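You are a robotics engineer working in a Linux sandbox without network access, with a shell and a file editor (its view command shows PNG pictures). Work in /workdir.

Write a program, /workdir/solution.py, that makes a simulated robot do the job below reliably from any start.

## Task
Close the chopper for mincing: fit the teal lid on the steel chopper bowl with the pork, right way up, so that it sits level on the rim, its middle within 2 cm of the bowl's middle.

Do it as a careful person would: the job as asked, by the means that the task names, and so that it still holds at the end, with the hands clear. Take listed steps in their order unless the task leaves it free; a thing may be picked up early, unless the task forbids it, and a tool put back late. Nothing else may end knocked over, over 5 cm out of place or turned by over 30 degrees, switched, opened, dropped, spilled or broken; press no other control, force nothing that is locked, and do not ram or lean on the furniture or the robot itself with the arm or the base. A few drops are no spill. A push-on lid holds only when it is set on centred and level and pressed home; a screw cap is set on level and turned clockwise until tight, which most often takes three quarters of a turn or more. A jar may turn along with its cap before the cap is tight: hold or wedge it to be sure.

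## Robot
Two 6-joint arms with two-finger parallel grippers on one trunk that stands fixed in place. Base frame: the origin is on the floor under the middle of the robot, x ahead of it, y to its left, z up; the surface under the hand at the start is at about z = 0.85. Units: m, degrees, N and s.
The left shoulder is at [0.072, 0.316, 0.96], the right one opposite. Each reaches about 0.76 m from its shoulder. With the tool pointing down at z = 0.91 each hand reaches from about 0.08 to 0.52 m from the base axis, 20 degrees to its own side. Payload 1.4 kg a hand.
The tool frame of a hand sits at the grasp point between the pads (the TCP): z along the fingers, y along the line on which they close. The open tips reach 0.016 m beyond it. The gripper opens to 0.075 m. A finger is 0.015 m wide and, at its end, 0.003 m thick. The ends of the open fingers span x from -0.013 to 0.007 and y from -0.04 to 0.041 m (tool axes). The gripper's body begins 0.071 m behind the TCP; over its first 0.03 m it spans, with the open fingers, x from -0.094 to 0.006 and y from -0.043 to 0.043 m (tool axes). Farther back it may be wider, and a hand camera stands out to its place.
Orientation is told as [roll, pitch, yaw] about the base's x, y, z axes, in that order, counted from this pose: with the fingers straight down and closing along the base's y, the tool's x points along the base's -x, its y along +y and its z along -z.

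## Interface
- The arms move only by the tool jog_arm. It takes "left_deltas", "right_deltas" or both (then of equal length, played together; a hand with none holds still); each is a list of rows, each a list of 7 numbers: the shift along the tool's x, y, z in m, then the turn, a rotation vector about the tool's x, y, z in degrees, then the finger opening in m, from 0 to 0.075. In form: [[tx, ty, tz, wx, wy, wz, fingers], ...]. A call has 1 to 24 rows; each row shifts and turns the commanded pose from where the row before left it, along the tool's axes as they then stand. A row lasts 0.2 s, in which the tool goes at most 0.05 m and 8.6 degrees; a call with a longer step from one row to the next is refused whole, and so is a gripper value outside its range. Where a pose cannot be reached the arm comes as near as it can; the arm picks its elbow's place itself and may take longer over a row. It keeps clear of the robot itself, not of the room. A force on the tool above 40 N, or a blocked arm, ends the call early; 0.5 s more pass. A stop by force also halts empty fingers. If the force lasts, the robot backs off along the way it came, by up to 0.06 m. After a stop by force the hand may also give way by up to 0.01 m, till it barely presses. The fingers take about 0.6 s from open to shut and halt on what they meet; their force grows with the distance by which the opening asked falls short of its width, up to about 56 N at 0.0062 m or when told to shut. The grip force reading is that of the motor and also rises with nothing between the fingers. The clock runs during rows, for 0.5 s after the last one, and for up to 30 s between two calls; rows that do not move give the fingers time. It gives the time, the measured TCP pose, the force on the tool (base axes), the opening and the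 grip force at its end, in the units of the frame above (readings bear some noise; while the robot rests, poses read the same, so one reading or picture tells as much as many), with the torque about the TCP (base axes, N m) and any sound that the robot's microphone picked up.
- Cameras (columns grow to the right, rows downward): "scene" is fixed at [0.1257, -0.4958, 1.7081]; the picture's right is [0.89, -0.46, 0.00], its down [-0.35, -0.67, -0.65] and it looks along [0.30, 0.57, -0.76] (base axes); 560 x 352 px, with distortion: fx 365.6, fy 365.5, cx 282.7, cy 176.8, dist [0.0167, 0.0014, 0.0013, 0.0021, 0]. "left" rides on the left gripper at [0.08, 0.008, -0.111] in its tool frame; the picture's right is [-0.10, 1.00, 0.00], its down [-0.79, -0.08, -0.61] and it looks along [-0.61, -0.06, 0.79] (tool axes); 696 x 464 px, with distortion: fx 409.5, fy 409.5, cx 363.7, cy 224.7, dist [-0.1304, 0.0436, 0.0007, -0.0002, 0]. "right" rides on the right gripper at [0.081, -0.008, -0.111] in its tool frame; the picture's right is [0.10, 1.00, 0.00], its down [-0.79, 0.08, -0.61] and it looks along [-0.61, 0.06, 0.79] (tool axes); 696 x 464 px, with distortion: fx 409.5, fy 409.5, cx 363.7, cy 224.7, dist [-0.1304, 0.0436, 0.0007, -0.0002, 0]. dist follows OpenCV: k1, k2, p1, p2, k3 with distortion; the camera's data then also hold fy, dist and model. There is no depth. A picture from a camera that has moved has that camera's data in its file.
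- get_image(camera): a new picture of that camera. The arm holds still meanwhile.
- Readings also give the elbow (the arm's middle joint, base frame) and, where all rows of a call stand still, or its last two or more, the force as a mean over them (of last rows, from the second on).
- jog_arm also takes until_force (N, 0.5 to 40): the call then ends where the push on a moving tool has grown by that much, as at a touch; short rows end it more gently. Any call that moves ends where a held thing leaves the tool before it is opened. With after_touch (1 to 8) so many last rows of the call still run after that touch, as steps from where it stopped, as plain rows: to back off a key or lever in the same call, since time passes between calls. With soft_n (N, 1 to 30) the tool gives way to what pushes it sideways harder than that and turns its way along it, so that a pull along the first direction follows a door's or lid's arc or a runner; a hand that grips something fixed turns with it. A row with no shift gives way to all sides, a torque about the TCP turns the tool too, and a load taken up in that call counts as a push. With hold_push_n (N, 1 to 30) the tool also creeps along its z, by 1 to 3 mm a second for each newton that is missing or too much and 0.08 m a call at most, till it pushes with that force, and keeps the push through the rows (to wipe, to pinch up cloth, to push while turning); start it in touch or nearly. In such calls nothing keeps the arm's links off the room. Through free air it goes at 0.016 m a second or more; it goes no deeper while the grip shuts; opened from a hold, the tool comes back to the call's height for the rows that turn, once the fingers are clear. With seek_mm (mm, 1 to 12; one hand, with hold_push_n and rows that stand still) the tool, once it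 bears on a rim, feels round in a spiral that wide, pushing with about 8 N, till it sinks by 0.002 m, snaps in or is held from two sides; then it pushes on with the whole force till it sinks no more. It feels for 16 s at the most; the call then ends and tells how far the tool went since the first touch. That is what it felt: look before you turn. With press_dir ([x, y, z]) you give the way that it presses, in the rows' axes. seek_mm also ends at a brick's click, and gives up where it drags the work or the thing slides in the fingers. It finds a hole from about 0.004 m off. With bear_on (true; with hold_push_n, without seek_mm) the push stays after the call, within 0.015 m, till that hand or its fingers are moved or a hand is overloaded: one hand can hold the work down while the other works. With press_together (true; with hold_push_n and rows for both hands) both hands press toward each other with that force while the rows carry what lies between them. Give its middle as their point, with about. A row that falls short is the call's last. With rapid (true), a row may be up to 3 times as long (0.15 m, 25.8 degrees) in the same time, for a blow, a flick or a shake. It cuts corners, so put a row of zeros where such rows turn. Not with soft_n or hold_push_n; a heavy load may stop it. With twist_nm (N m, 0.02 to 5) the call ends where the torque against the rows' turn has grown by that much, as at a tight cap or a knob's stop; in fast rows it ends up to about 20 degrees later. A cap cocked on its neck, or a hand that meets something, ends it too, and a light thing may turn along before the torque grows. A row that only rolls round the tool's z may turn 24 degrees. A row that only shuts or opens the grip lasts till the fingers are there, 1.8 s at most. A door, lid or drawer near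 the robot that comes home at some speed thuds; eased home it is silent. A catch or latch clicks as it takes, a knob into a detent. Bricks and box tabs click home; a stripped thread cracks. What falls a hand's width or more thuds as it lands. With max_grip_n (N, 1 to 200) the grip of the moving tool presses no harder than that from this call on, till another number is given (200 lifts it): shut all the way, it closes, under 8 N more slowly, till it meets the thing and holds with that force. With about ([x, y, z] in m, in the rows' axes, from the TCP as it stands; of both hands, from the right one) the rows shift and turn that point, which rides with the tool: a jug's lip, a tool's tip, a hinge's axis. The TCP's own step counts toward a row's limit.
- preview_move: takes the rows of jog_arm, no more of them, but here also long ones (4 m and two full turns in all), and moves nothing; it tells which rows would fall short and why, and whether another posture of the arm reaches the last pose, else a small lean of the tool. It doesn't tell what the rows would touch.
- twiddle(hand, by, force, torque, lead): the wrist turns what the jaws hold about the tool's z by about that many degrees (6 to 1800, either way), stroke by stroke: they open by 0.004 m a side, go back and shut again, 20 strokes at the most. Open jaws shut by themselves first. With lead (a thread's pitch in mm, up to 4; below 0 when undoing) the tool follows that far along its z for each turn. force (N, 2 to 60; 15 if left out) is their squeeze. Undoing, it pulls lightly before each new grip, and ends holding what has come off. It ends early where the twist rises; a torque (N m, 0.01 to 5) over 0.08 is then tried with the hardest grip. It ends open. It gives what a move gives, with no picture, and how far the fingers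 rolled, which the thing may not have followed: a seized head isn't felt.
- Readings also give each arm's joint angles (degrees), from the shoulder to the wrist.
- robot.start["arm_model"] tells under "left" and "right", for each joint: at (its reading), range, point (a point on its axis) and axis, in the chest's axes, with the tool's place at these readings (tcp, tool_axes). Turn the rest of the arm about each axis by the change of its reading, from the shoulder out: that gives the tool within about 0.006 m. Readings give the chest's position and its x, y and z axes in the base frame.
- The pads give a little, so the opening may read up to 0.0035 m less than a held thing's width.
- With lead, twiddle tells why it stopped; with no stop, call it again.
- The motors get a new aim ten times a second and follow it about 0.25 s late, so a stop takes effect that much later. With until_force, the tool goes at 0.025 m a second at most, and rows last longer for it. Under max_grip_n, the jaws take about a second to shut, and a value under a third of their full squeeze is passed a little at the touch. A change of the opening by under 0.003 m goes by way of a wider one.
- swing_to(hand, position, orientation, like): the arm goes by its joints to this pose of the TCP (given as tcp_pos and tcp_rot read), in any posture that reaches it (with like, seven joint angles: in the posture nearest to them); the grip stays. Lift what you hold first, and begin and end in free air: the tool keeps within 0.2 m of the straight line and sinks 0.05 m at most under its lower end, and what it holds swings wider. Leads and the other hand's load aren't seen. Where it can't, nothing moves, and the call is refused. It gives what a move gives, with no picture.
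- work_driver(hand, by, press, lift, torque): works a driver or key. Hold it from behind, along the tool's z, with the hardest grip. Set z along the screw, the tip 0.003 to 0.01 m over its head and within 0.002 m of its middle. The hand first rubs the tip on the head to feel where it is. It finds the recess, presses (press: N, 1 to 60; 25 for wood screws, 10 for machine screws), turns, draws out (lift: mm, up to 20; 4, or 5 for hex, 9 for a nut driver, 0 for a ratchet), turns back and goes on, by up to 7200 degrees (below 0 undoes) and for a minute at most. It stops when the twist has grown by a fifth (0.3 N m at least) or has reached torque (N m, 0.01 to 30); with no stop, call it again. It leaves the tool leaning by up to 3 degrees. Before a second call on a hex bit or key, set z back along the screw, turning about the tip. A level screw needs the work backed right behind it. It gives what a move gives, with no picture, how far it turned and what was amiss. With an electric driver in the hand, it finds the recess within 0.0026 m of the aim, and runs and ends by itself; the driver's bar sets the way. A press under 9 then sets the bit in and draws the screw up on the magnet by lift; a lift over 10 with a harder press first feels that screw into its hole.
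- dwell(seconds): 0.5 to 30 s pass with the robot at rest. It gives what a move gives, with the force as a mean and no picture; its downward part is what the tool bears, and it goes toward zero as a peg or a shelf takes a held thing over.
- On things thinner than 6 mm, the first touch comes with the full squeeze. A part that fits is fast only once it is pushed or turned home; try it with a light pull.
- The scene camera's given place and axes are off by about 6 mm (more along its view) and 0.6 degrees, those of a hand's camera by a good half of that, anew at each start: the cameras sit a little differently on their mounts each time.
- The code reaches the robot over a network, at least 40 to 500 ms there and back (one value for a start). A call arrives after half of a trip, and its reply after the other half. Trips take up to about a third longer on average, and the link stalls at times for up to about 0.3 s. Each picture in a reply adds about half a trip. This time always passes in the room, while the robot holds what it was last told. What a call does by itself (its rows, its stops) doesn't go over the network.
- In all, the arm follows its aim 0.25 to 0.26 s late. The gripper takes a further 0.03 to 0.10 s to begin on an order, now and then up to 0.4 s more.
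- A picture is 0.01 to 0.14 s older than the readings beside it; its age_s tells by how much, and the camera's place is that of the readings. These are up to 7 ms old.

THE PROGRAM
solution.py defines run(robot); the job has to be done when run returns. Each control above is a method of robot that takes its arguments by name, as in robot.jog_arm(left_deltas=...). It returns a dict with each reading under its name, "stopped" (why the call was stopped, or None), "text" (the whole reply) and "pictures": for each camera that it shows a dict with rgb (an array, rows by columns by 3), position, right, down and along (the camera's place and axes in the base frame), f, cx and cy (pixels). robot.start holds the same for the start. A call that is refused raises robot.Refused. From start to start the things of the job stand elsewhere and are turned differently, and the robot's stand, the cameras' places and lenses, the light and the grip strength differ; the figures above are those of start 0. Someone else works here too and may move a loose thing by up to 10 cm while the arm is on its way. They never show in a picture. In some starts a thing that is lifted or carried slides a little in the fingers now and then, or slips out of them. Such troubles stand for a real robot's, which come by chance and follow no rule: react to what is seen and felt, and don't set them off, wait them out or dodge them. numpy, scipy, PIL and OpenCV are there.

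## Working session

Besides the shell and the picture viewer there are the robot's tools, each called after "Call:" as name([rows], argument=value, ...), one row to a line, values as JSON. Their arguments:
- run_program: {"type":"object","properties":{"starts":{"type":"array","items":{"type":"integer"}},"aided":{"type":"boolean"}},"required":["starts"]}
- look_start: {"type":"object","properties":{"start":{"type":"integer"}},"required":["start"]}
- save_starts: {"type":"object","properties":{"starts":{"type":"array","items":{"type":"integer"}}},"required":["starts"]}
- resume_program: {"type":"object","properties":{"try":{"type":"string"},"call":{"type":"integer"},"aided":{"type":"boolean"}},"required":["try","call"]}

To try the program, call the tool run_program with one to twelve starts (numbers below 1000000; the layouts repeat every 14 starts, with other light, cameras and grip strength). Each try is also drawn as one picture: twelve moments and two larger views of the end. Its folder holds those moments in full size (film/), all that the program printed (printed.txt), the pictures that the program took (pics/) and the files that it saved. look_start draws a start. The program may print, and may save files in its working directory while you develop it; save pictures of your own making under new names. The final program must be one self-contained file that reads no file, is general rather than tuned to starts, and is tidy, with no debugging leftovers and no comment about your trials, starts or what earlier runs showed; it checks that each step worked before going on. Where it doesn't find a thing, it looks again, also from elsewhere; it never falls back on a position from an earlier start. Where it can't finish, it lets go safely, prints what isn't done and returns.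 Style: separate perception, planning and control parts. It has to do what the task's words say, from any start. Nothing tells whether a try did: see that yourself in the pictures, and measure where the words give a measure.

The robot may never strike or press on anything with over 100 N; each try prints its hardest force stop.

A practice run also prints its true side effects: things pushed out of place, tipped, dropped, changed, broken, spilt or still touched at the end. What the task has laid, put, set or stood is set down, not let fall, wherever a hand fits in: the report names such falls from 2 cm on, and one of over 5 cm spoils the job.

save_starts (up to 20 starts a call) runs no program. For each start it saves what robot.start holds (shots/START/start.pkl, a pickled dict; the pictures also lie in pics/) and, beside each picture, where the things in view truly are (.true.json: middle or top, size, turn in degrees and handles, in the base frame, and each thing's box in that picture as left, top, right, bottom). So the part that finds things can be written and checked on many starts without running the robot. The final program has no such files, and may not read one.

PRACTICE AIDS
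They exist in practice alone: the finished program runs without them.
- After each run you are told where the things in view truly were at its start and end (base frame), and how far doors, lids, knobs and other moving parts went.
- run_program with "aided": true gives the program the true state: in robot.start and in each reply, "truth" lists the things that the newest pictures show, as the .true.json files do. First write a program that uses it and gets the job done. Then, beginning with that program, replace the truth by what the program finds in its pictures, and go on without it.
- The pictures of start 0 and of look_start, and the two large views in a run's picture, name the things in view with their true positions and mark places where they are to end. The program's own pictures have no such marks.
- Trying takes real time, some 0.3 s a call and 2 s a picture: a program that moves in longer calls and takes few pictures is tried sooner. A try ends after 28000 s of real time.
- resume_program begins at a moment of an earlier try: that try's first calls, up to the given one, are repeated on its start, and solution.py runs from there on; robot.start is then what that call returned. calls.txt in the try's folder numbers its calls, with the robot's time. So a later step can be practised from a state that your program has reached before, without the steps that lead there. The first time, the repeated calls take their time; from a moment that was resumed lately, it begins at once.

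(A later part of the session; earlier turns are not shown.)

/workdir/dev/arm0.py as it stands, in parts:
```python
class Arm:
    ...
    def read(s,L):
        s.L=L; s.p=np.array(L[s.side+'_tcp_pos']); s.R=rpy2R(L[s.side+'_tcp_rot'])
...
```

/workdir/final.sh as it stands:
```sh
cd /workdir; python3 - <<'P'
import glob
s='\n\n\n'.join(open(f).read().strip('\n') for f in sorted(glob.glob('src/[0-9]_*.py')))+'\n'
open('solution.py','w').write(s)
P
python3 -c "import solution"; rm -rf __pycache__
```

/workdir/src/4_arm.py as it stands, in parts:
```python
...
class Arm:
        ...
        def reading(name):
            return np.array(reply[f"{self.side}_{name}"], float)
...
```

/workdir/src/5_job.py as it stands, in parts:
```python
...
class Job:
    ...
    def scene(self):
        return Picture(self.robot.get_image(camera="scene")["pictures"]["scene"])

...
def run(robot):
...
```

```bash
cd /workdir; sed -n 1,560p solution.py
```

```text
"""Close the chopper: fit the teal lid on the steel bowl.

The left hand pinches the wall of the lid's collar and carries the lid over the
bowl. The right hand's camera sees lid and bowl in one picture; their measured
offset steers the lid's hole over the spindle and its flange onto the rim.
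"""
from dataclasses import dataclass
from itertools import product

import cv2
import numpy as np
from scipy.optimize import least_squares
from scipy.spatial.transform import Rotation


class Trouble(Exception):
    """A step did not work out."""


# ============================================================================
# Geometry (metres and degrees, base frame)
# ============================================================================

UP = np.array([0.0, 0.0, 1.0])
TOOL_DOWN = np.diag([-1.0, 1.0, -1.0])

COUNTER_Z = 0.85
RIM_HEIGHT = 0.130      # bowl: its rim above the counter
RIM_Z = COUNTER_Z + RIM_HEIGHT
BOWL_RADIUS = 0.130     # bowl: with its handles
SPINDLE_RISE = 0.028    # bowl: the spindle's tip above the rim
SKIRT_DEPTH = 0.009     # lid: the flange's underside above the skirt's lower edge
DOME_HEIGHT = 0.033     # lid: the dome at the collar's foot
LID_HEIGHT = 0.042
COLLAR_RADIUS = 0.050   # lid: the middle of the collar's wall
LID_RADIUS = 0.109


def in_work_area(place):
    return 0.25 < place[0] < 0.9 and -0.25 < place[1] < 0.75 and COUNTER_Z - 0.09 < place[2] < RIM_Z + 0.09


def turn(vector):
    """Rotation matrix of a rotation vector."""
    return cv2.Rodrigues(np.radians(np.asarray(vector, float)))[0]


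def turn_vector(matrix):
    return Rotation.from_matrix(matrix).as_rotvec(degrees=True)


def turn_onto(a, b):
    """The shortest rotation that takes direction a to direction b."""
    axis = np.cross(a, b)
    size = np.linalg.norm(axis)
    return turn(axis / max(size, 1e-12) * np.degrees(np.arctan2(size, np.dot(a, b))))


def heading(degrees):
    return np.array([np.cos(np.radians(degrees)), np.sin(np.radians(degrees)), 0.0])


def bearing(vector):
    return np.degrees(np.arctan2(vector[1], vector[0]))


@dataclass
class Pose:
    """A frame: its origin and its axes (columns)."""
    pos: np.ndarray
    rot: np.ndarray

    def __matmul__(self, other):
        return Pose(self.pos + self.rot @ other.pos, self.rot @ other.rot)

    def inverse(self):
        return Pose(-self.rot.T @ self.pos, self.rot.T)

    def apply(self, points):
        return points @ self.rot.T + self.pos

    def shifted(self, shift):
        return Pose(self.pos + shift, self.rot)

    def toward(self, other, part):
        swing = turn_vector(other.rot @ self.rot.T)
        return Pose(self.pos + part * (other.pos - self.pos), turn(part * swing) @ self.rot)

    def gap(self, other):
        """Distance and angle to another pose."""
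        return (np.linalg.norm(other.pos - self.pos),
                np.linalg.norm(turn_vector(other.rot @ self.rot.T)))

    @property
    def axis(self):
        return self.rot[:, 2]

    @property
    def tilt(self):
        return np.degrees(np.arccos(np.clip(self.rot[2, 2], -1, 1)))


def upright(position, yaw=0.0):
    return Pose(np.array(position, float), turn([0, 0, yaw]))


def tool_axes(yaw, lean):
    """Axes of a tool that points down, leant forward by `lean` toward `yaw`."""
    return turn([0, 0, yaw]) @ turn([0, -lean, 0]) @ TOOL_DOWN


# ============================================================================
# Perception
# ============================================================================

def white_balanced(rgb):
    """The picture without its colour cast, which shows as the commonest tint of its bright greys."""
    pixels = cv2.blur(rgb, (4, 4))[::4, ::4].reshape(-1, 3) + 1
    tints = np.log(pixels / pixels[:, 1:2])
    trust = pixels[:, 1] * ((pixels.min(1) > 50) & (pixels.max(1) < 245)) + 1e-3
    cast = np.zeros(3)
    for width in (0.25, 0.12, 0.08, 0.05, 0.05):
        cast = np.average(tints, axis=0, weights=trust * np.exp(-np.sum((tints - cast) ** 2, 1) / (2 * width ** 2)))
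    return rgb * np.exp(-cast).astype(np.float32)


class Picture:
    """One picture with its camera's read pose and lens."""

    def __init__(self, data):
        self.rgb = white_balanced(np.asarray(data["rgb"], np.float32))
        axes = np.array([data["right"], data["down"], data["along"]], float).T
        self.pose = Pose(np.array(data["position"], float), Rotation.from_matrix(axes).as_matrix())
        self.focal = np.array([data["f"], data.get("fy", data["f"])], float)
        self.centre = np.array([data["cx"], data["cy"]], float)
        self.dist = np.array(data.get("dist", np.zeros(5)), float)

    def sights(self, points):
        """Undistorted picture coordinates at unit depth."""
        local = (points - self.pose.pos) @ self.pose.rot
        return local[..., :2] / np.maximum(local[..., 2:], 0.005)

    def project(self, points):
        x, y = np.moveaxis(np.clip(self.sights(points), -2, 2), -1, 0)
        k1, k2, p1, p2, k3 = self.dist
        r2 = x * x + y * y
        gain = 1 + r2 * (k1 + r2 * (k2 + r2 * k3))
        bent = np.stack([x * gain + 2 * p1 * x * y + p2 * (r2 + 2 * x * x),
                         y * gain + 2 * p2 * x * y + p1 * (r2 + 2 * y * y)], -1)
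        return bent * self.focal + self.centre

    def ray(self, pixel):
        matrix = np.diag([*self.focal, 1.0])
        matrix[:2, 2] = self.centre
        sight = cv2.undistortPoints(np.reshape(pixel, (1, 1, 2)).astype(float), matrix, self.dist).ravel()
        ray = self.pose.rot @ np.r_[sight, 1.0]
        return ray / np.linalg.norm(ray)

    def contains(self, pixels, border=3):
        size = np.array(self.rgb.shape[1::-1])
        return np.all((pixels >= border) & (pixels <= size - 1 - border), axis=-1)

    def teal(self):
        """How teal each pixel is: about 0 on greys, 30 to 90 on the lid."""
        red, green, blue = np.moveaxis(self.rgb, -1, 0)
        return (green + blue) / 2 - red - 0.5 * np.abs(green - blue)

    def darkness(self):
        return -60 * np.log(self.rgb.mean(axis=2) + 40)


def sample(image, pixels):
    x, y = np.moveaxis(pixels.astype(np.float32), -1, 0)
    return cv2.remap(image, x, y, cv2.INTER_LINEAR, borderMode=cv2.BORDER_REPLICATE)


def rings(*profile):
    """Points on circles about the z axis, given as (radius, height)."""
    angles = np.linspace(0, 2 * np.pi, 96, endpoint=False)
    return np.vstack([np.c_[r * np.cos(angles), r * np.sin(angles), np.full(96, z)] for r, z in profile])


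@dataclass
class Shape:
    """A thing as a union of convex parts, and how its outline shows in a picture."""
    parts: list
    channel: object     # picture -> image that is higher inside the outline
    contrast: object    # values inside and outside -> strength of the edge

    def outline(self, pose, picture, spacing):
        """Points of the thing on its outline, and the outward normals in the picture."""
        hulls = []
        for part in self.parts:
            flat = picture.sights(pose.apply(part)) * picture.focal
            order = cv2.convexHull(flat.astype(np.float32), returnPoints=False)[:, 0]
            corners = flat[order]
            sides = np.roll(corners, -1, 0) - corners
            lengths = np.maximum(np.linalg.norm(sides, axis=1), 1e-9)
            hulls.append((part[order], corners, lengths, sides[:, ::-1] * [1, -1] / lengths[:, None]))
        points, normals = [], []
        for hull in hulls:
            solid, corners, lengths, outward = hull
            ends = np.r_[0, np.cumsum(lengths)]
            stations = np.arange(0, ends[-1], spacing)
            side = np.searchsorted(ends, stations, "right") - 1
            part = ((stations - ends[side]) / lengths[side])[:, None]
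            spots = solid[side] * (1 - part) + np.roll(solid, -1, 0)[side] * part
            flat = picture.sights(pose.apply(spots)) * picture.focal
            free = np.linalg.norm(flat / picture.focal, axis=1) < 1.5
            for other in hulls:
                if other is not hull:
                    free &= (flat @ other[3].T - np.sum(other[1] * other[3], 1)).max(1) > 0.2
            points.append(spots[free])
            normals.append(outward[side][free])
        return np.vstack(points), np.vstack(normals)


def lid_tab(side):
    edge = [(0.1085, -22.3), (0.1235, -11.3), (0.1235, -5.6), (0.1235, 0),
            (0.1235, 5.6), (0.1235, 11.3), (0.1085, 22.3)]
    return np.array([side * r * heading(a) + z * UP for r, a in edge for z in (0.0095, 0.0132)])


# The lid's frame is at the middle of its skirt's lower edge, x along the tabs.
LID = Shape([rings((0.0944, 0.0), (0.0954, 0.009)),
             rings((LID_RADIUS, 0.0098), (LID_RADIUS, 0.0136)),
             rings((0.1000, 0.013), (0.0894, 0.0288), (0.080, 0.0331), (0.052, 0.0345)),
             rings((0.0560, 0.031), (0.0528, LID_HEIGHT)),
             lid_tab(1), lid_tab(-1)],
            Picture.teal, lambda inside, outside: inside - outside - 0.7 * np.maximum(outside - 8, 0))
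# The bowl's frame is at the middle of its rim.
MOUTH = Shape([rings((0.0984, -0.0015))], Picture.darkness, lambda inside, outside: inside - outside)
MOUTH_SLANT = 1.35  # the rim is rounded, so the mouth's far edge shows lower than its near edge
WALL = Shape([rings((0.098, -0.008), (0.090, -0.10), (0.086, -0.118), (0.075, -RIM_HEIGHT))],
             Picture.darkness, lambda inside, outside: np.abs(inside - outside))


def find_edges(shape, image, pixels, normals, reach):
    """The best edge along each normal: its offset in pixels and a weight from 0 to 1."""
    steps = np.arange(-reach - 1.5, reach + 1.75, 0.5)
    line = pixels[:, None] + steps[:, None] * normals[:, None]
    along = (normals[:, ::-1] * [1, -1])[:, None]
    profile = sum(sample(image, line + side * along) for side in (-1, 0, 1)) / 3
    strength = shape.contrast(profile[:, :-6], profile[:, 6:])
    best = (strength * (1 - 0.3 * (steps[3:-3] / reach) ** 2)).argmax(1)
    rows = np.arange(len(best))
    window = profile[rows[:, None], best[:, None] + np.arange(7)]
    height = window[:, :1] - window[:, 6:]
    inside = np.clip((window[:, 1:6] - window[:, 6:]) / np.where(np.abs(height) < 1e-3, 1e-3, height), 0, 1)
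    offsets = steps[best + 3] + (inside.sum(1) - 2.5) * 0.5
    return offsets, np.clip((strength[rows, best] - 5) / 20, 0, 1)


@dataclass
class Sighting:
    """A fitted pose, the share of the outline in view, and the share of that which fits."""
    pose: Pose
    in_view: float
    match: float

    @property
    def score(self):
        return self.match * self.in_view


NOTHING = Sighting(upright(np.zeros(3)), 0.0, 0.0)


def fit(shape, picture, guess, shift_spread, turn_spread, reaches=(8, 6, 4, 3, 2, 2)):
    """Draws a shape's outline onto the edges in a picture, from a guess with these spreads."""
    image = shape.channel(picture)
    trust = np.diag(1 / np.r_[np.broadcast_to(shift_spread, 3), np.broadcast_to(turn_spread, 3)] ** 2)
    nudges = np.diag([1e-4] * 3 + [0.02] * 3)
    change = np.zeros(6)

    def posed(change):
        return Pose(guess.pos + change[:3], turn(change[3:]) @ guess.rot)

    for reach in reaches:
        points, normals = shape.outline(posed(change), picture, 4.0)
        pixels = picture.project(posed(change).apply(points))
        seen = picture.contains(pixels)
        if seen.sum() < 12:
            return Sighting(guess, 0.0, 0.0)
        points, normals, pixels = points[seen], normals[seen], pixels[seen]
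        offsets, weights = find_edges(shape, image, pixels, normals, reach)
        slopes = np.array([np.sum((picture.project(posed(change + nudge).apply(points)) - pixels) * normals, 1)
                           / nudge.sum() for nudge in nudges]).T
        step = np.zeros(6)
        for scale in np.geomspace(reach, max(reach / 6, 0.4), 8):
            misses = offsets - slopes @ step
            robust = weights / (1 + (misses / scale) ** 2) ** 2
            step = np.linalg.solve(slopes.T * robust @ slopes + trust, slopes.T * robust @ offsets - trust @ change)
        change += step
    fitting = (np.abs(offsets - slopes @ step) < 1.0) & (weights > 0.2)
    return Sighting(posed(change), seen.mean(), fitting.mean())


def search(shape, picture, guesses, reach, shift_spread, turn_spread, keep=4):
    """Slides each guess's outline over the picture by up to `reach` pixels and fits the best few."""
    smooth = cv2.GaussianBlur(shape.channel(picture), (0, 0), 1.0)
    height, width = smooth.shape
    grid = np.stack(np.meshgrid(np.arange(width), np.arange(height)), -1)
    slack = np.ones((2 * int(reach / 25 + 1) + 1,) * 2, np.uint8)
    half = reach // 2
    maps = []
    for angle in np.arange(16) * 22.5:
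        across = 1.5 * heading(angle)[:2]
        strength = np.clip(shape.contrast(sample(smooth, grid - across), sample(smooth, grid + across)), 0, 25)
        maps.append(np.pad(cv2.dilate(strength, slack)[::2, ::2], 2 * half))
    ranked = []
    for guess in guesses:
        points, normals = shape.outline(guess, picture, picture.focal[0] * 0.012
                                        / np.linalg.norm(guess.pos - picture.pose.pos))
        pixels = picture.project(guess.apply(points))
        near = picture.contains(pixels, -2 * half + 2)
        if near.sum() < 12:
            continue
        kinds = np.round(bearing(normals.T) / 22.5).astype(int) % 16
        cells = np.round(pixels / 2).astype(int) + half
        votes = sum(maps[kind][y:y + 2 * half + 1, x:x + 2 * half + 1]
                    for kind, (x, y) in zip(kinds[near], cells[near]))
        row, column = np.unravel_index(votes.argmax(), votes.shape)
        ranked.append((votes.max() / len(points), guess, 2.0 * (np.array([column, row]) - half)))
    sightings = [NOTHING]
    for _, guess, shift in sorted(ranked, key=lambda entry: -entry[0])[:keep]:
        eye, pixel = picture.pose.pos, picture.project(guess.pos)
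        swing = turn_onto(picture.ray(pixel), picture.ray(pixel + shift))
        moved = Pose(eye + swing @ (guess.pos - eye), swing @ guess.rot)
        sightings.append(fit(shape, picture, moved, shift_spread, turn_spread))
    return sorted(sightings, key=lambda sighting: -sighting.score)


def teal_patches(picture):
    """The middles of the largest teal patches, each as far off as a lid of its size would be."""
    _, green, blue = np.moveaxis(cv2.GaussianBlur(picture.rgb, (0, 0), 1.5), -1, 0)
    teal = cv2.GaussianBlur(picture.teal(), (0, 0), 1.5) * (green > 0.8 * blue)
    for level in (12, 24):
        contours = cv2.findContours((teal > level).astype(np.uint8), cv2.RETR_EXTERNAL, cv2.CHAIN_APPROX_NONE)[0]
        for contour in sorted(contours, key=cv2.contourArea, reverse=True)[:2]:
            if cv2.contourArea(contour) > 0.003 * picture.focal[0] ** 2:
                rays = np.array([picture.ray(pixel) for pixel in cv2.convexHull(contour)[:, 0]])
                cosines = rays @ rays.T
                middle = rays[list(np.unravel_index(cosines.argmin(), cosines.shape))].mean(axis=0)
                distance = 1.08 * LID_RADIUS / np.sin(np.arccos(cosines.min()) / 2)
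                yield picture.pose.pos + distance * middle / np.linalg.norm(middle)


def attitudes(*tilts):
    """Turns of the lid, for each (tilt, count) tilted toward so many sides."""
    return [turn(tilt * heading(way)) @ turn([0, 0, yaw]) for tilt, count in tilts
            for way in np.arange(count) * 360 / count for yaw in (0, 45, 90, 135)]


def find_lid(picture):
    """The lid anywhere on the counter: flat, leaning or upside down."""
    families = attitudes((0, 1), (8, 6)), attitudes((22, 10), (38, 14), (54, 16)), attitudes((180, 1), (168, 6))
    best = NOTHING
    for middle in teal_patches(picture):
        line = middle - picture.pose.pos
        distance = np.linalg.norm(line)
        for family in families:
            guesses = [Pose(middle + farther * line - 0.018 * rot[:, 2], rot)
                       for rot in family for farther in (-0.05, 0.03)]
            sightings = search(LID, picture, guesses, int(0.03 * picture.focal[0] / distance) + 4,
                               0.06 * distance, [10, 10, 30], keep=8)
            best = max([best] + [seen for seen in sightings if in_work_area(seen.pose.pos)], key=likelihood)
        if best.score > 0.7:
            break
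    return best


def likelihood(sighting):
    """An outline seen from above is much like one seen from below, so the more upright pose is preferred."""
    return sighting.score - 0.15 * min(sighting.pose.tilt / 60, 1)


def follow_lid(picture, guess, shift_spread, turn_spread):
    """The lid where it is expected, give or take the spreads."""
    pixels = 3 * shift_spread * picture.focal[0] / np.linalg.norm(guess.pos - picture.pose.pos)
    guesses = [Pose(guess.pos + shift, turn(swing) @ guess.rot)
               for shift in shift_spread * np.array([np.zeros(3), *np.eye(3), *-np.eye(3)])
               for swing in turn_spread * np.array([np.zeros(3), *np.eye(3)[:2], *-np.eye(3)[:2]])]
    sightings = search(LID, picture, guesses, int(np.clip(pixels, 10, 70)), shift_spread, turn_spread, keep=3)
    sightings.append(fit(LID, picture, guess, shift_spread, turn_spread, (14, 10, 8, 6, 4, 3, 2, 2)))
    return max(sightings, key=lambda sighting: sighting.match * sighting.in_view ** 0.5)


def find_bowl(picture, around=None):
    """The open bowl: anywhere in the scene picture, or near a place in a hand's."""
    if around is None:
        guesses = [upright([x, y, RIM_Z]) for x in np.arange(0.3, 0.95, 0.06) for y in np.arange(-0.35, 0.6, 0.06)]
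        sightings = search(MOUTH, picture, guesses, 16, [0.03, 0.03, 0.02], 1, keep=8)
    else:
        guesses = [Pose(np.array([around[0] + x, around[1] + y, RIM_Z]), turn([roll, pitch, 0]))
                   for x, y in product(np.linspace(-0.09, 0.09, 7), repeat=2)
                   for roll, pitch in product((-4, 0, 4), repeat=2)]
        sightings = search(MOUTH, picture, guesses, 70, 0.05, 10, keep=6)
    inside = rings(*[(radius, 0.0) for radius in (0.03, 0.05, 0.07)])
    for sighting in sightings:
        if np.median(sample(picture.teal(), picture.project(sighting.pose.apply(inside))[None])) < 8:
            across = heading(bearing(sighting.pose.pos - picture.pose.pos) + 90)
            sighting.pose.rot = turn(-MOUTH_SLANT * across) @ sighting.pose.rot
            return sighting
    return NOTHING


def levelled(seen, tool):
    """Where a level thing truly stands, given its pose as seen from a hand that leans off its reading."""
    wrist = tool.pos - 0.15 * tool.axis
    return wrist + turn_onto(seen.axis, UP) @ (seen.pos - wrist)


class WallPrint:
    """The changes of brightness across the outline of the bowl's wall, to tell later if it has moved."""

    def __init__(self, picture, bowl):
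        points, normals = WALL.outline(bowl, picture, 3.0)
        pixels = picture.project(bowl.apply(points))
        kept = (points[:, 2] < -0.02) & picture.contains(pixels, 8)
        self.lines = pixels[kept, None] + np.arange(-6, 7)[:, None] * normals[kept, None]
        self.first = self._take(picture)

    def _take(self, picture):
        profiles = sample(cv2.GaussianBlur(picture.darkness(), (0, 0), 1.2), self.lines)
        return np.tanh(np.diff(profiles, axis=1) / 3).ravel()

    def likeness(self, picture):
        return np.corrcoef(self.first, self._take(picture))[0, 1]


# ============================================================================
# Planning
# ============================================================================

class Kinematics:
    """One arm's six moving joints, from the robot's own arm model."""
    JOINTS = [0, 1, 3, 4, 5, 6]
    LIMIT_MARGIN = np.array([3.0, 3.0, 18.0, 2.5, 3.0, 3.0])

    def __init__(self, start, side):
        model = start["arm_model"][side]
        chest = np.array(start["chest position"])
        self.home = np.array(model["at"])[self.JOINTS]
        limits = np.array(model["range"])[self.JOINTS]
        self.low, self.high = limits[:, 0] + self.LIMIT_MARGIN, limits[:, 1] - 2.5
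        self.points = np.array(model["point"])[self.JOINTS] + chest
        axes = np.array(model["axis"])[self.JOINTS]
        self.axes = axes / np.linalg.norm(axes, axis=1, keepdims=True)
        self.tool = Pose(np.array(model["tcp"]) + chest,
                         Rotation.from_matrix(np.array(model["tool_axes"]).T).as_matrix())
        self.shoulder = self.points[0]

    def _chain(self, joints):
        frame, axes, points = upright(np.zeros(3)), [], []
        for axis, point, angle in zip(self.axes, self.points, joints - self.home):
            axes.append(frame.rot @ axis)
            points.append(frame.apply(point))
            rot = turn(axis * angle)
            frame = frame @ Pose(point - rot @ point, rot)
        return frame @ self.tool, np.array(axes), np.array(points)

    def forward(self, joints):
        return self._chain(joints)[0]

    def solve(self, pose, seed=None):
        """Joint angles for a tool pose, or None where it is out of reach."""
        joints = np.array(self.home if seed is None else seed)
        for _ in range(40):
            tool, axes, points = self._chain(joints)
            error = np.r_[pose.pos - tool.pos, 0.3 * cv2.Rodrigues(pose.rot @ tool.rot.T)[0].ravel()]
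            if np.linalg.norm(error) < 2e-5:
                return joints
            jacobian = np.c_[np.cross(axes, tool.pos - points), 0.3 * axes].T
            step = np.degrees(jacobian.T @ np.linalg.solve(jacobian @ jacobian.T + 2e-5 * np.eye(6), error))
            joints = np.clip(joints + step * min(1.0, 20 / np.abs(step).max()), self.low, self.high)
        return None


FINGERTIP = np.array([0.007, 0.0, 0.016])   # in the tool's frame: the corner that is lowest when it leans
HAND = np.array([[0.08, 0.0, -0.111, 0.023],    # balls (middle, radius) round the camera, the body and the wrist
                 [-0.02, 0.03, -0.09, 0.025], [-0.02, -0.03, -0.09, 0.025],
                 [-0.07, 0.03, -0.09, 0.025], [-0.07, -0.03, -0.09, 0.025],
                 [0.0, 0.0, -0.15, 0.045], [0.0, 0.0, -0.22, 0.05]])
PINCH_OPENING = 0.024
EASY_REACH = 0.59                                   # of the lid from the left shoulder
CARRY_HEIGHT = RIM_HEIGHT + SPINDLE_RISE + 0.050    # of the lid on its way, with room for a slide in the fingers
HOVER_HEIGHT = RIM_HEIGHT + SPINDLE_RISE + 0.020    # of the lid over the bowl, where it is first measured
TRAVEL_Z = RIM_Z + 0.11                             # of an empty hand, clear of bowl and lid
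SWEEP = [np.array([x, y, 0.0]) for y in (0.0, 0.2, -0.15) for x in (0.55, 0.7, 0.42)]
ATTEMPTS = 10


def view_pose(kin, mount, target, views):
    """The first tool pose in reach that has the camera see the target as a view asks, or None.

    A view is the line of sight's yaw and descent, its length, and its place in the picture.
    """
    for yaw, descent, distance, sight in views:
        line = heading(yaw) * np.cos(np.radians(descent)) - UP * np.sin(np.radians(descent))
        own = mount.rot @ np.r_[sight, 1.0] / np.linalg.norm(np.r_[sight, 1.0])
        axes = tool_axes(*least_squares(lambda angles: tool_axes(*angles) @ own - line, [yaw, 30.0]).x)
        pose = Pose(target - distance * line - axes @ mount.pos, axes)
        ahead = (pose.pos - kin.shoulder) @ heading(bearing(target - kin.shoulder))
        if ahead > 0.13 and kin.solve(pose) is not None:
            return pose
    return None


def lid_view(kin, mount, lid):
    yaw, drop = bearing(lid - kin.shoulder), TRAVEL_Z + 0.055 - lid[2]
    return view_pose(kin, mount, lid, [(yaw, descent, max(drop / np.sin(np.radians(descent)), 0.36), (0.0, -0.28))
                                       for descent in (34, 40, 28, 46, 20, 52)])


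def bowl_view(kin, mount, bowl):
    yaw = bearing(bowl - kin.shoulder)
    return view_pose(kin, mount, bowl, [(yaw + side, descent, 0.37, (0.33, -0.22))
                                        for descent in (32, 26, 20) for side in (18, 8, 0, 30)])


def outward(kin, place):
    """The heading of fingers that point away from the shoulder and pinch a lid at this place."""
    out = (place - kin.shoulder)[:2]
    return bearing(out) + np.degrees(np.arcsin(COLLAR_RADIUS / np.linalg.norm(out)))


@dataclass
class Pinch:
    """A pinch on the left of the collar's wall, with the fingers leaning along the wall."""
    yaw: float      # the way that the fingers point, seen from above
    lean: float     # from the lid's axis

    def pose(self, lid, height=DOME_HEIGHT, back=0.0):
        """The tool pose with its fingertips this high on the lid and this far short of the pinch."""
        left = np.cross(lid.axis, heading(self.yaw))
        left /= np.linalg.norm(left)
        ahead = np.cross(left, lid.axis)
        axes = np.c_[ahead, left, lid.axis] @ tool_axes(0, self.lean)
        tip = lid.pos + COLLAR_RADIUS * left + (0.002 - back) * ahead + height * lid.axis
        return Pose(tip - axes @ FINGERTIP, axes)


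@dataclass
class Counter:
    """The counter as the left arm reads it, known from the lid that lay flat on it."""
    kin: Kinematics
    flat: Pose

    def at(self, place, height=0.0):
        """A level frame this high above a place."""
        swing = bearing(place - self.kin.shoulder) - bearing(self.flat.pos - self.kin.shoulder)
        return Pose(np.r_[place[:2], self.flat.pos[2] + height], turn_onto(UP, turn([0, 0, swing]) @ self.flat.axis))

    def carried(self, hold, place, height):
        """The held lid, level, this high above a place, with the fingers pointing away from the shoulder."""
        lid = self.at(place, height)
        spin = outward(self.kin, place) - bearing((lid @ hold.inverse()).axis)
        return lid @ upright(np.zeros(3), spin)
```

```bash
cd /workdir; sed -n 560,1100p solution.py
```

```text
    def reaches(self, hold, bowl, spare):
        """Whether the lid can be set on the bowl with this hold, with so much reach to spare."""
        beyond = bowl + spare * heading(bearing(bowl - self.kin.shoulder))
        return self.kin.solve(self.carried(hold, beyond, RIM_HEIGHT + SPINDLE_RISE) @ hold.inverse()) is not None

    def clears(self, tool, lid, bowl):
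        """Whether the hand, at work on the lid, is clear of the counter and the bowl."""
        balls, radii = tool.apply(HAND[:, :3]), HAND[:, 3]
        heights = self.at(lid.pos).inverse().apply(balls)[:, 2] - radii
        off_bowl = np.linalg.norm((balls - bowl)[:, :2], axis=1) - radii > BOWL_RADIUS
        return np.all(heights > np.where(off_bowl, 0.0, RIM_HEIGHT - SKIRT_DEPTH))


def plan_pinch(counter, lid, bowl, spare):
    """A pinch that is clear and in reach, if possible one that leans far enough to reach over the bowl too."""
    kin, makeshift = counter.kin, None
    for side, lean in product((0, -15, 15, -30, 30), (54, 56, 58, 60, 62, 48, 40, 30)):
        pinch = Pinch(outward(kin, lid.pos) + side, lean)
        poses = [pinch.pose(lid), pinch.pose(lid, 0.065), pinch.pose(lid, 0.060, 0.085)]
        if all(counter.clears(pose, lid, bowl) and kin.solve(pose) is not None for pose in poses):
            if counter.reaches(poses[0].inverse() @ lid, bowl, spare):
                return pinch
            if makeshift is None or lean > makeshift.lean:
                makeshift = pinch
    if makeshift is None:
        raise Trouble("the left hand cannot get at the lid's collar")
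    return makeshift


def astride(hold):
    """Whether the open fingers stand on both sides of the collar's wall, given the lid in the tool's frame."""
    tip = hold.inverse().apply(FINGERTIP)
    return abs(np.linalg.norm(tip[:2]) - COLLAR_RADIUS) < 0.010 and 0.015 < tip[2] < LID_HEIGHT - 0.003


def within_reach(kin, tool, about, seed):
    """The tool pose, leant further about a point as far as its reach needs."""
    for extra in np.arange(0, 20, 0.5):
        swing = turn(-extra * heading(bearing(about - kin.shoulder) + 90))
        pose = Pose(about + swing @ (tool.pos - about), swing @ tool.rot)
        if kin.solve(pose, seed) is not None:
            return pose
    raise Trouble(f"{np.round(about, 2)} is out of the left hand's reach")


def beside(kin, bowl, place):
    """The place, drawn within easy reach and pushed away from the bowl as far as a lid needs to pass its handles."""
    out = (place - kin.shoulder) * [1, 1, 0]
    place = place - heading(bearing(out)) * max(np.linalg.norm(out) - EASY_REACH, 0.0)
    away = (place - bowl) * [1, 1, 0]
    return place + heading(bearing(away)) * max(BOWL_RADIUS + LID_RADIUS + 0.045 - np.linalg.norm(away), 0.0)


def way_out(kin, tool, seed):
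    """Tool poses that lead up along the open fingers' faces, and back toward the shoulder above the bowl."""
    back = -heading(bearing(tool.pos - kin.shoulder))
    rise = UP - tool.rot[:, 1] * tool.rot[2, 1]
    free = tool.pos + 0.035 * rise / np.linalg.norm(rise) + 0.010 * back
    reach = np.linalg.norm((free - kin.shoulder)[:2])
    high = np.r_[(free + back * np.clip(reach - 0.40, 0.0, 0.08))[:2], TRAVEL_Z]
    return [within_reach(kin, Pose(free, tool.rot), free, seed),
            within_reach(kin, Pose(high, tool_axes(bearing(-back), 54)), high, seed),
            Pose(np.r_[kin.shoulder[:2] + [0.28, 0.0], TRAVEL_Z], tool_axes(0, 40))]


@dataclass
class Offset:
    """How the lid stands to its seat on the bowl."""
    lid: Pose
    bowl: np.ndarray

    @property
    def aside(self):
        return (self.lid.pos - self.bowl) * [1, 1, 0]

    @property
    def gap(self):
        return self.lid.pos[2] - self.bowl[2] + SKIRT_DEPTH

    @property
    def seated(self):
        """Whether the skirt is well inside the mouth all round."""
        highest = self.gap + LID_RADIUS * np.sin(np.radians(self.lid.tilt))
        return np.linalg.norm(self.aside) < 0.010 and abs(self.gap) < 0.003 and highest < 0.0045

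    def __str__(self):
        return (f"{1000 * np.linalg.norm(self.aside):.1f} mm off centre, {1000 * self.gap:.1f} mm above its seat"
                f" and tilted by {self.lid.tilt:.1f} degrees")


class Descent:
    """Chooses the lid's next step: down a stage only when it is well enough centred for that stage.

    A lid that is caught on the way is lifted and tried again, in the end aimed a little to one side.
    """
    STAGES = [(0.042, 0.0060, 3.0),     # the gap; the miss and the tilt with which the lid may go on down
              (0.024, 0.0025, 1.5),     # the hole just over the spindle
              (0.014, 0.0015, 1.0),     # the skirt just over the mouth
              (0.004, 0.0030, 1.5),
              (-0.002, 0.0030, 1.5),
              (-0.005, 0.0, 0.0)]
    AIMS = [np.zeros(3)] * 3 + [0.002 * heading(angle) for angle in (45, 225, 135, 315)]

    def __init__(self):
        self.stage, self.tries, self.aim = 0, 0, 0

    def step(self, offset):
        """The gap to go to and the shift that leads there, or None when every aim has been tried."""
        gap, most_miss, most_tilt = self.STAGES[self.stage]
        miss = np.linalg.norm(offset.aside - self.AIMS[self.aim])
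        leeway = 1 + 0.25 * self.tries
        centred = miss < most_miss * leeway and offset.lid.tilt < most_tilt * leeway
        arrived = self.stage == 0 or offset.gap < max(gap + 0.004, SKIRT_DEPTH + 0.003)
        self.tries += 1
        if miss > 0.008 or offset.lid.tilt > 5:
            self._enter(0 if offset.gap > 0.018 else 1)
        elif arrived and centred:
            self._enter(self.stage + 1)
        elif gap < SKIRT_DEPTH or (self.tries > 2 and not arrived):
            self.aim += 1
            if self.aim == len(self.AIMS):
                return None
            self._enter(1 if offset.gap > 0.017 else 2)
        gap = self.STAGES[self.stage][0]
        return gap, (gap - offset.gap) * UP + self.AIMS[self.aim] - offset.aside

    def _enter(self, stage):
        self.stage, self.tries = stage, 0


# ============================================================================
# Control
# ============================================================================

class Arm:
    """Moves one arm to poses as read, making up for the friction in its joints.

    A joint rests a little short of its command, on the side that it came from.
    `slack` follows that difference, and each move asks for it in advance.
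    """
    FRICTION = np.array([0.14, 0.68, 0.42, 0.30, 0.14, 0.19])
    ROW_TURN = 6.0

    def __init__(self, robot, side):
        self.robot, self.side = robot, side
        self.kin = Kinematics(robot.start, side)
        self.slack = np.zeros(6)
        self.opening = 0.075
        self._read(robot.start)
        self.mount = self.pose.inverse() @ Picture(robot.start["pictures"][side]).pose

    def _read(self, reply):
        def reading(name):
            return np.array(reply[f"{self.side}_{name}"], float)
        axes = Rotation.from_euler("xyz", reading("tcp_rot"), degrees=True).as_matrix() @ TOOL_DOWN
        self.pose = Pose(reading("tcp_pos"), axes)
        self.width = float(reading("grip_width"))
        self.force = reading("ft_force")
        coarse = reading("joint angles")[Kinematics.JOINTS]
        fine = self.kin.solve(self.pose, coarse)
        self.joints = coarse if fine is None else fine

    def _play(self, path, rest=1):
        """Runs the rows that lead along a list of poses."""
        rows = []
        for here, there in zip(path, path[1:]):
            step = here.inverse() @ there
            rows.append([*step.pos.tolist(), *turn_vector(step.rot).tolist(), self.opening])
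        rows += [[0.0] * 6 + [self.opening]] * rest
        for first in range(0, len(rows), 24):
            reply = self.robot.jog_arm(**{f"{self.side}_deltas": rows[first:first + 24]})
            self._read(reply)
            if reply["stopped"] or f"{self.side} hand out of reach" in reply["text"]:
                self.slack = np.zeros(6)
                raise Trouble(reply["stopped"] or f"the {self.side} arm fell short")

    def _path(self, first, last, stride):
        """Poses between two postures: a straight line if in reach, else by the joints."""
        start, end = self.kin.forward(first), self.kin.forward(last)
        distance, angle = start.gap(end)
        count = int(np.ceil(max(distance / stride, angle / self.ROW_TURN, 1)))
        line, joints = [start.toward(end, k / count) for k in range(count + 1)], first
        for pose in line[1:-1]:
            joints = self.kin.solve(pose, joints)
            if joints is None:
                return [self.kin.forward(q) for q in np.linspace(first, last, 2 * count + 1)]
        return line

    def _move(self, pose, stride):
        """Takes up the slack of the joints, then moves along a line."""
        goal = self.kin.solve(pose, self.joints)
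        if goal is None:
            raise Trouble(f"the {self.side} hand cannot reach {np.round(pose.pos, 3)}")
        lead = self._lag(goal - self.joints)
        self._play(self._path(self.joints + self.slack, self.joints + lead, 0.03)[:-1]
                   + self._path(self.joints + lead, goal + lead, stride))
        self.slack = goal + lead - self.joints

    def _lag(self, way):
        """How far free joints rest short of their command after going this way."""
        return np.where(np.abs(way) > 0.07, np.sign(way), np.clip(self.slack / self.FRICTION, -1, 1)) * self.FRICTION

    def go(self, pose, stride=0.03, within=0.006, tries=3):
        """Moves, by a stride a row, till the tool is read within a distance of the pose."""
        for _ in range(tries):
            before = self.joints
            self._move(pose, stride)
            self.slack = self._lag(self.joints - before)
            distance, angle = self.pose.gap(pose)
            if distance < within and angle < 400 * within:
                return

    def ease(self, pose):
        """Moves slowly toward a pose that may lie beyond a touch; the next move takes the push off again."""
        self._move(pose, 0.004)

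    def set_fingers(self, opening):
        self.opening = opening
        self._play([], rest=3)

    def look(self):
        return Picture(self.robot.get_image(camera=self.side)["pictures"][self.side])


class Watcher:
    """The right hand, held still with its camera on the bowl. Its poses are set level by the bowl's rim."""

    def __init__(self, robot):
        self.arm = Arm(robot, "right")
        self.aim = None     # the place that the camera is aimed at
        self.bowl = None    # the middle of the rim
        self.skew = None    # takes a level pose to that pose as this camera sees it
        self.wall = None

    def watch(self, places):
        """Looks for the open bowl at one place after the other, and stays aimed at it."""
        arm = self.arm
        arm.opening = 0.0
        for place in places:
            for _ in range(4):
                if self.aim is None or np.linalg.norm(self.aim - place) > 0.02:
                    view = bowl_view(arm.kin, arm.mount, place)
                    if view is None:
                        break
                    arm.go(view)
                    self.aim = place
                picture = arm.look()
                seen = find_bowl(picture, place)
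                place, bowl = seen.pose.pos, levelled(seen.pose, arm.pose)
                if seen.score < 0.5 or seen.pose.tilt > 12 or abs(bowl[2] - RIM_Z) > 0.03:
                    break
                if seen.score > 0.75 and np.linalg.norm(self.aim - place) <= 0.02:
                    self.bowl, self.wall = bowl, WallPrint(picture, seen.pose)
                    self.skew = Pose(place, turn_onto(UP, seen.pose.axis)) @ upright(-bowl)
                    return
        raise Trouble("the bowl was not found")

    def measure(self, expected, shift_spread=0.005, turn_spread=2.0):
        """How the lid stands to its seat, and whether the bowl still stands where it was seen."""
        picture = self.arm.look()
        seen = follow_lid(picture, self.skew @ expected, shift_spread, turn_spread)
        if seen.score < 0.7:
            wider = follow_lid(picture, self.skew @ expected, 3 * shift_spread, 3 * turn_spread)
            seen = max(seen, wider, key=lambda sighting: sighting.score)
        if seen.score < 0.55:
            raise Trouble("the lid is not seen over the bowl")
        return Offset(self.skew.inverse() @ seen.pose, self.bowl), self.wall.likeness(picture) > 0.65


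class Carrier:
    """The left hand, which finds, pinches and carries the lid. Its poses are as this arm reads them."""

    def __init__(self, robot):
        self.arm = Arm(robot, "left")
        self.counter = None
        self.hold = None    # the held lid in the tool's frame
        self.lid = None     # where the lid was last seen or held
        self.spare = 0.015  # the reach beyond the bowl that a pinch should allow

    @property
    def holding(self):
        return self.hold is not None and self.arm.width > 0.001

    @property
    def low(self):
        """Whether the lid is about level and just above the counter."""
        return self.lid.tilt < 15 and self.lid.pos[2] < self.counter.flat.pos[2] + 0.06

    def find(self, places):
        """Looks for the lid at one place after the other."""
        arm = self.arm
        arm.opening = 0.0
        for place in places:
            for _ in range(3):
                view = lid_view(arm.kin, arm.mount, place)
                if view is None:
                    break
                arm.go(view)
                seen = find_lid(arm.look())
                if seen.match < 0.5:
                    break
                moved, place = np.linalg.norm((seen.pose.pos - place)[:2]), seen.pose.pos
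                if seen.score > 0.6 and moved < 0.06:
                    self.lid = seen.pose
                    return
        raise Trouble("the lid was not found")

    def _follow(self, shift_spread, turn_spread, least_match):
        seen = follow_lid(self.arm.look(), self.lid, shift_spread, turn_spread)
        if seen.match < least_match or seen.in_view < 0.3:
            raise Trouble("the lid is not where it was")
        self.lid = seen.pose

    def _come_over(self, bowl):
        """Brings the open fingers over the collar's wall, looking afresh on the way."""
        arm = self.arm
        if self.lid.tilt > 90:
            raise Trouble("the lid lies upside down")
        pinch = plan_pinch(self.counter or Counter(arm.kin, self.lid), self.lid, bowl, self.spare)
        arm.opening = PINCH_OPENING
        arm.go(pinch.pose(self.lid, 0.080, 0.090))
        arm.go(pinch.pose(self.lid, 0.062, 0.075), 0.015, 0.002)
        self._follow(0.010, 2.0, 0.65)
        arm.go(pinch.pose(self.lid, 0.054), 0.015, 0.002)
        self._follow(0.004, 1.0, 0.55)
        arm.go(pinch.pose(self.lid, 0.046), 0.005, 0.0015)
        return pinch

    def _touch_down(self, pinch):
        """Lowers the fingers astride the wall till the dome holds them back."""
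        arm, lags = self.arm, [0.0]
        for height in np.arange(0.039, 0.017, -0.003):
            goal = pinch.pose(self.lid, height)
            arm.go(goal, 0.004, tries=1)
            lags.append((arm.pose.pos - goal.pos) @ self.lid.axis)
            if lags[-2] > 0.001 and lags[-1] > lags[-2] + 0.0015:
                break
        self._follow(0.003, 1.0, 0.45)
        if not astride(arm.pose.inverse() @ self.lid):
            raise Trouble("the fingers are not astride the collar")

    def pick(self, bowl):
        """Pinches the collar's wall and lifts the lid a little."""
        arm = self.arm
        self._touch_down(self._come_over(bowl))
        arm.set_fingers(0.0)
        if not 0.001 < arm.width < 0.010:
            raise Trouble("the fingers did not shut on the collar")
        self.hold = arm.pose.inverse() @ self.lid
        self.counter = self.counter or Counter(arm.kin, self.lid)
        self.bring(self.lid.shifted(0.014 * (UP + self.lid.axis)), 0.008)
        self.check_hold()

    def check_hold(self):
        """Sees how the lid now sits in the fingers."""
        self._follow(0.004, 2.5, 0.4)
        self.hold = self.arm.pose.inverse() @ self.lid

    def bring(self, lid, stride=0.02, within=0.006, touching=False):
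        """Moves the held lid to a pose, or toward one where it may touch something."""
        arm = self.arm
        tool = within_reach(arm.kin, lid @ self.hold.inverse(), lid.pos, arm.joints)
        try:
            if touching:
                arm.ease(tool)
            else:
                arm.go(tool, stride, within)
        finally:
            self.lid = arm.pose @ self.hold
        if not self.holding:
            raise Trouble("the lid has left the fingers")

    def carry(self, place, height=CARRY_HEIGHT, **options):
        """Brings the lid, level, to a height above a place on the counter."""
        self.bring(self.counter.carried(self.hold, place, height), **options)

    def take_aside(self, bowl):
        """Brings the lid to its carrying height beside the bowl, by a way that is clear of the rim."""
        if self.low:
            place = beside(self.arm.kin, bowl, self.lid.pos)
            if np.linalg.norm(place - self.lid.pos) > 0.005:
                self.bring(Pose(place, self.lid.rot), 0.01)
        else:
            place = beside(self.arm.kin, bowl, self.counter.flat.pos)
            self.carry(self.lid.pos)
        self.carry(place)

    def put_down(self, bowl):
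        """Sets the held lid on the counter, clear of the bowl."""
        if not self.low:
            self.take_aside(bowl)
        place = self.lid.pos
        self.carry(place, 0.025)
        self.carry(place, -0.004, touching=True)

    def let_go(self):
        """Opens the fingers and draws the hand up and back."""
        arm = self.arm
        arm.set_fingers(PINCH_OPENING)
        self.hold = None
        if arm.pose.pos[2] < TRAVEL_Z - 0.03:
            for pose, stride in zip(way_out(arm.kin, arm.pose, arm.joints), (0.008, 0.03, 0.03)):
                arm.go(pose, stride, tries=1)


class Job:
    """The steps of the job, each checked, and what to do when one fails."""

    def __init__(self, robot):
        self.robot = robot
        self.watcher, self.carrier = Watcher(robot), Carrier(robot)

    def scene(self):
        return Picture(self.robot.get_image(camera="scene")["pictures"]["scene"])

    def bowl_places(self):
        """Where to look for the bowl: where it was, where the scene camera sees it, then all over."""
        if self.watcher.bowl is not None:
            yield self.watcher.aim
        seen = find_bowl(self.scene())
        if seen.score > 0.5:
            yield seen.pose.pos
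        yield from (place + RIM_Z * UP for place in SWEEP)

    def lid_places(self):
        """Where to look for the lid: where the scene camera sees it, where it was, then all over."""
        seen = find_lid(self.scene())
        if seen.score > 0.4:
            yield seen.pose.pos
        if self.carrier.lid is not None:
            yield np.r_[self.carrier.lid.pos[:2], COUNTER_Z]
        yield from (place + [0.0, 0.3, COUNTER_Z] for place in SWEEP)
        yield self.watcher.bowl

    def already_closed(self):
        """How the lid lies where it was found seated on the bowl, else None."""
        lid, bowl = self.carrier.lid, self.watcher.bowl
        if np.linalg.norm(lid.pos - bowl) > 0.07 or lid.tilt > 10:
            return None
        try:
            offset, _ = self.watcher.measure(upright(bowl - SKIRT_DEPTH * UP, bearing(lid.rot[:, 0])))
        except Trouble:
            return None
        return offset if offset.seated else None

    def carry_over(self):
        """Lifts the lid, takes a fresh look at the bowl and brings the lid over it."""
        carrier, watcher = self.carrier, self.watcher
        if carrier.low:
            watcher.watch(self.bowl_places())
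        carrier.take_aside(watcher.bowl)
        carrier.check_hold()
        watcher.watch(self.bowl_places())
        if not carrier.counter.reaches(carrier.hold, watcher.bowl, -0.04):
            raise Trouble("the lid cannot be brought over the bowl as it is held")
        carrier.carry(watcher.bowl)
        carrier.check_hold()
        carrier.carry(watcher.bowl, HOVER_HEIGHT, stride=0.01)

    def lower(self):
        """Steers the lid down onto the rim; gives its pose there, or None where the bowl has been moved."""
        carrier, watcher, descent = self.carrier, self.watcher, Descent()
        expected = upright(watcher.bowl + (HOVER_HEIGHT - RIM_HEIGHT) * UP, bearing(carrier.lid.rot[:, 0]))
        offset, bowl_stayed = watcher.measure(expected, 0.02, 4.0)
        for _ in range(35):
            if offset.gap > 0.03 and not bowl_stayed:
                return None
            if offset.seated:
                return offset.lid
            step = descent.step(offset)
            if step is None:
                break
            gap, shift = step
            before = carrier.lid
            carrier.bring(Pose(before.pos + shift, turn_onto(offset.lid.axis, UP) @ before.rot),
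                          0.005, 0.0015, touching=gap < SKIRT_DEPTH)
            after, lid = carrier.lid, offset.lid
            offset, bowl_stayed = watcher.measure(Pose(lid.pos + after.pos - before.pos,
                                                       after.rot @ before.rot.T @ lid.rot))
        carrier.spare += 0.02
        raise Trouble("the lid does not come down on the rim")

    def attempt(self):
        """Does the job once; gives how the lid lies with the hand clear of it."""
        carrier, watcher = self.carrier, self.watcher
        if watcher.bowl is None:
            for arm in (carrier.arm, watcher.arm):
                arm.go(arm.pose.shifted(max(RIM_Z - arm.pose.pos[2], 0.0) * UP))
            watcher.watch(self.bowl_places())
        carrier.find(self.lid_places())
        offset = self.already_closed()
        if offset is not None:
            return offset
        carrier.pick(watcher.bowl)
        for _ in range(3):
            self.carry_over()
            lid = self.lower()
            if lid is not None:
                break
        else:
            raise Trouble("the bowl does not stay where it was seen")
        carrier.let_go()
        offset, _ = watcher.measure(lid)
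        if not offset.seated:
            raise Trouble(f"the lid lies {offset}")
        return offset

    def back_off(self):
        """Leaves the left hand empty and clear, after setting the lid down if it is still held."""
        carrier = self.carrier
        try:
            if carrier.holding:
                carrier.put_down(self.watcher.bowl)
        except (Trouble, self.robot.Refused) as trouble:
            print(f"While setting the lid down: {trouble}.")
        try:
            carrier.let_go()
        except (Trouble, self.robot.Refused) as trouble:
            print(f"While drawing back: {trouble}.")


def run(robot):
    job = Job(robot)
    for _ in range(ATTEMPTS):
        try:
            print(f"The chopper is closed: the lid lies {job.attempt()}.")
            return
        except (Trouble, robot.Refused) as trouble:
            print(f"Trouble: {trouble}.")
            job.back_off()
    print("Not done: the lid does not sit on the bowl.")
```

```bash
cd /workdir; python3 - <<'P'
import re
p='src/4_arm.py'; s=open(p).read()
s=s.replace('''        self.force = reading("ft_force")\n''','')
open(p,'w').write(s)
p='src/5_job.py'; s=open(p).read()
s=s.replace('''    def scene(self):
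        return''','''    def scene(self):
        """A new picture of the fixed camera."""
        return''')
s=s.replace('''def run(robot):
    job''','''def run(robot):
    """Closes the chopper, starting over from a fresh look whenever a step fails."""
    job''')
open(p,'w').write(s)
P
grep -n "force" dev/harness.py; sh final.sh; wc -l solution.py; python3 -m pyflakes solution.py 2>/dev/null; md5sum solution.py
```

```text
59:    _MV.append(dict(side=s.side,call=_N[0],j0=j0,slack=sl,goal=g,lead=r+s.joints-g,j1=s.joints.copy(),stride=stride,width=s.width,op=s.opening,err=s.pose.pos-pose.pos,force=s.force,held=_J[0].carrier.holding))
1092 solution.py
0ad8a5a243a6bd67772261e046950ae0  solution.py
```

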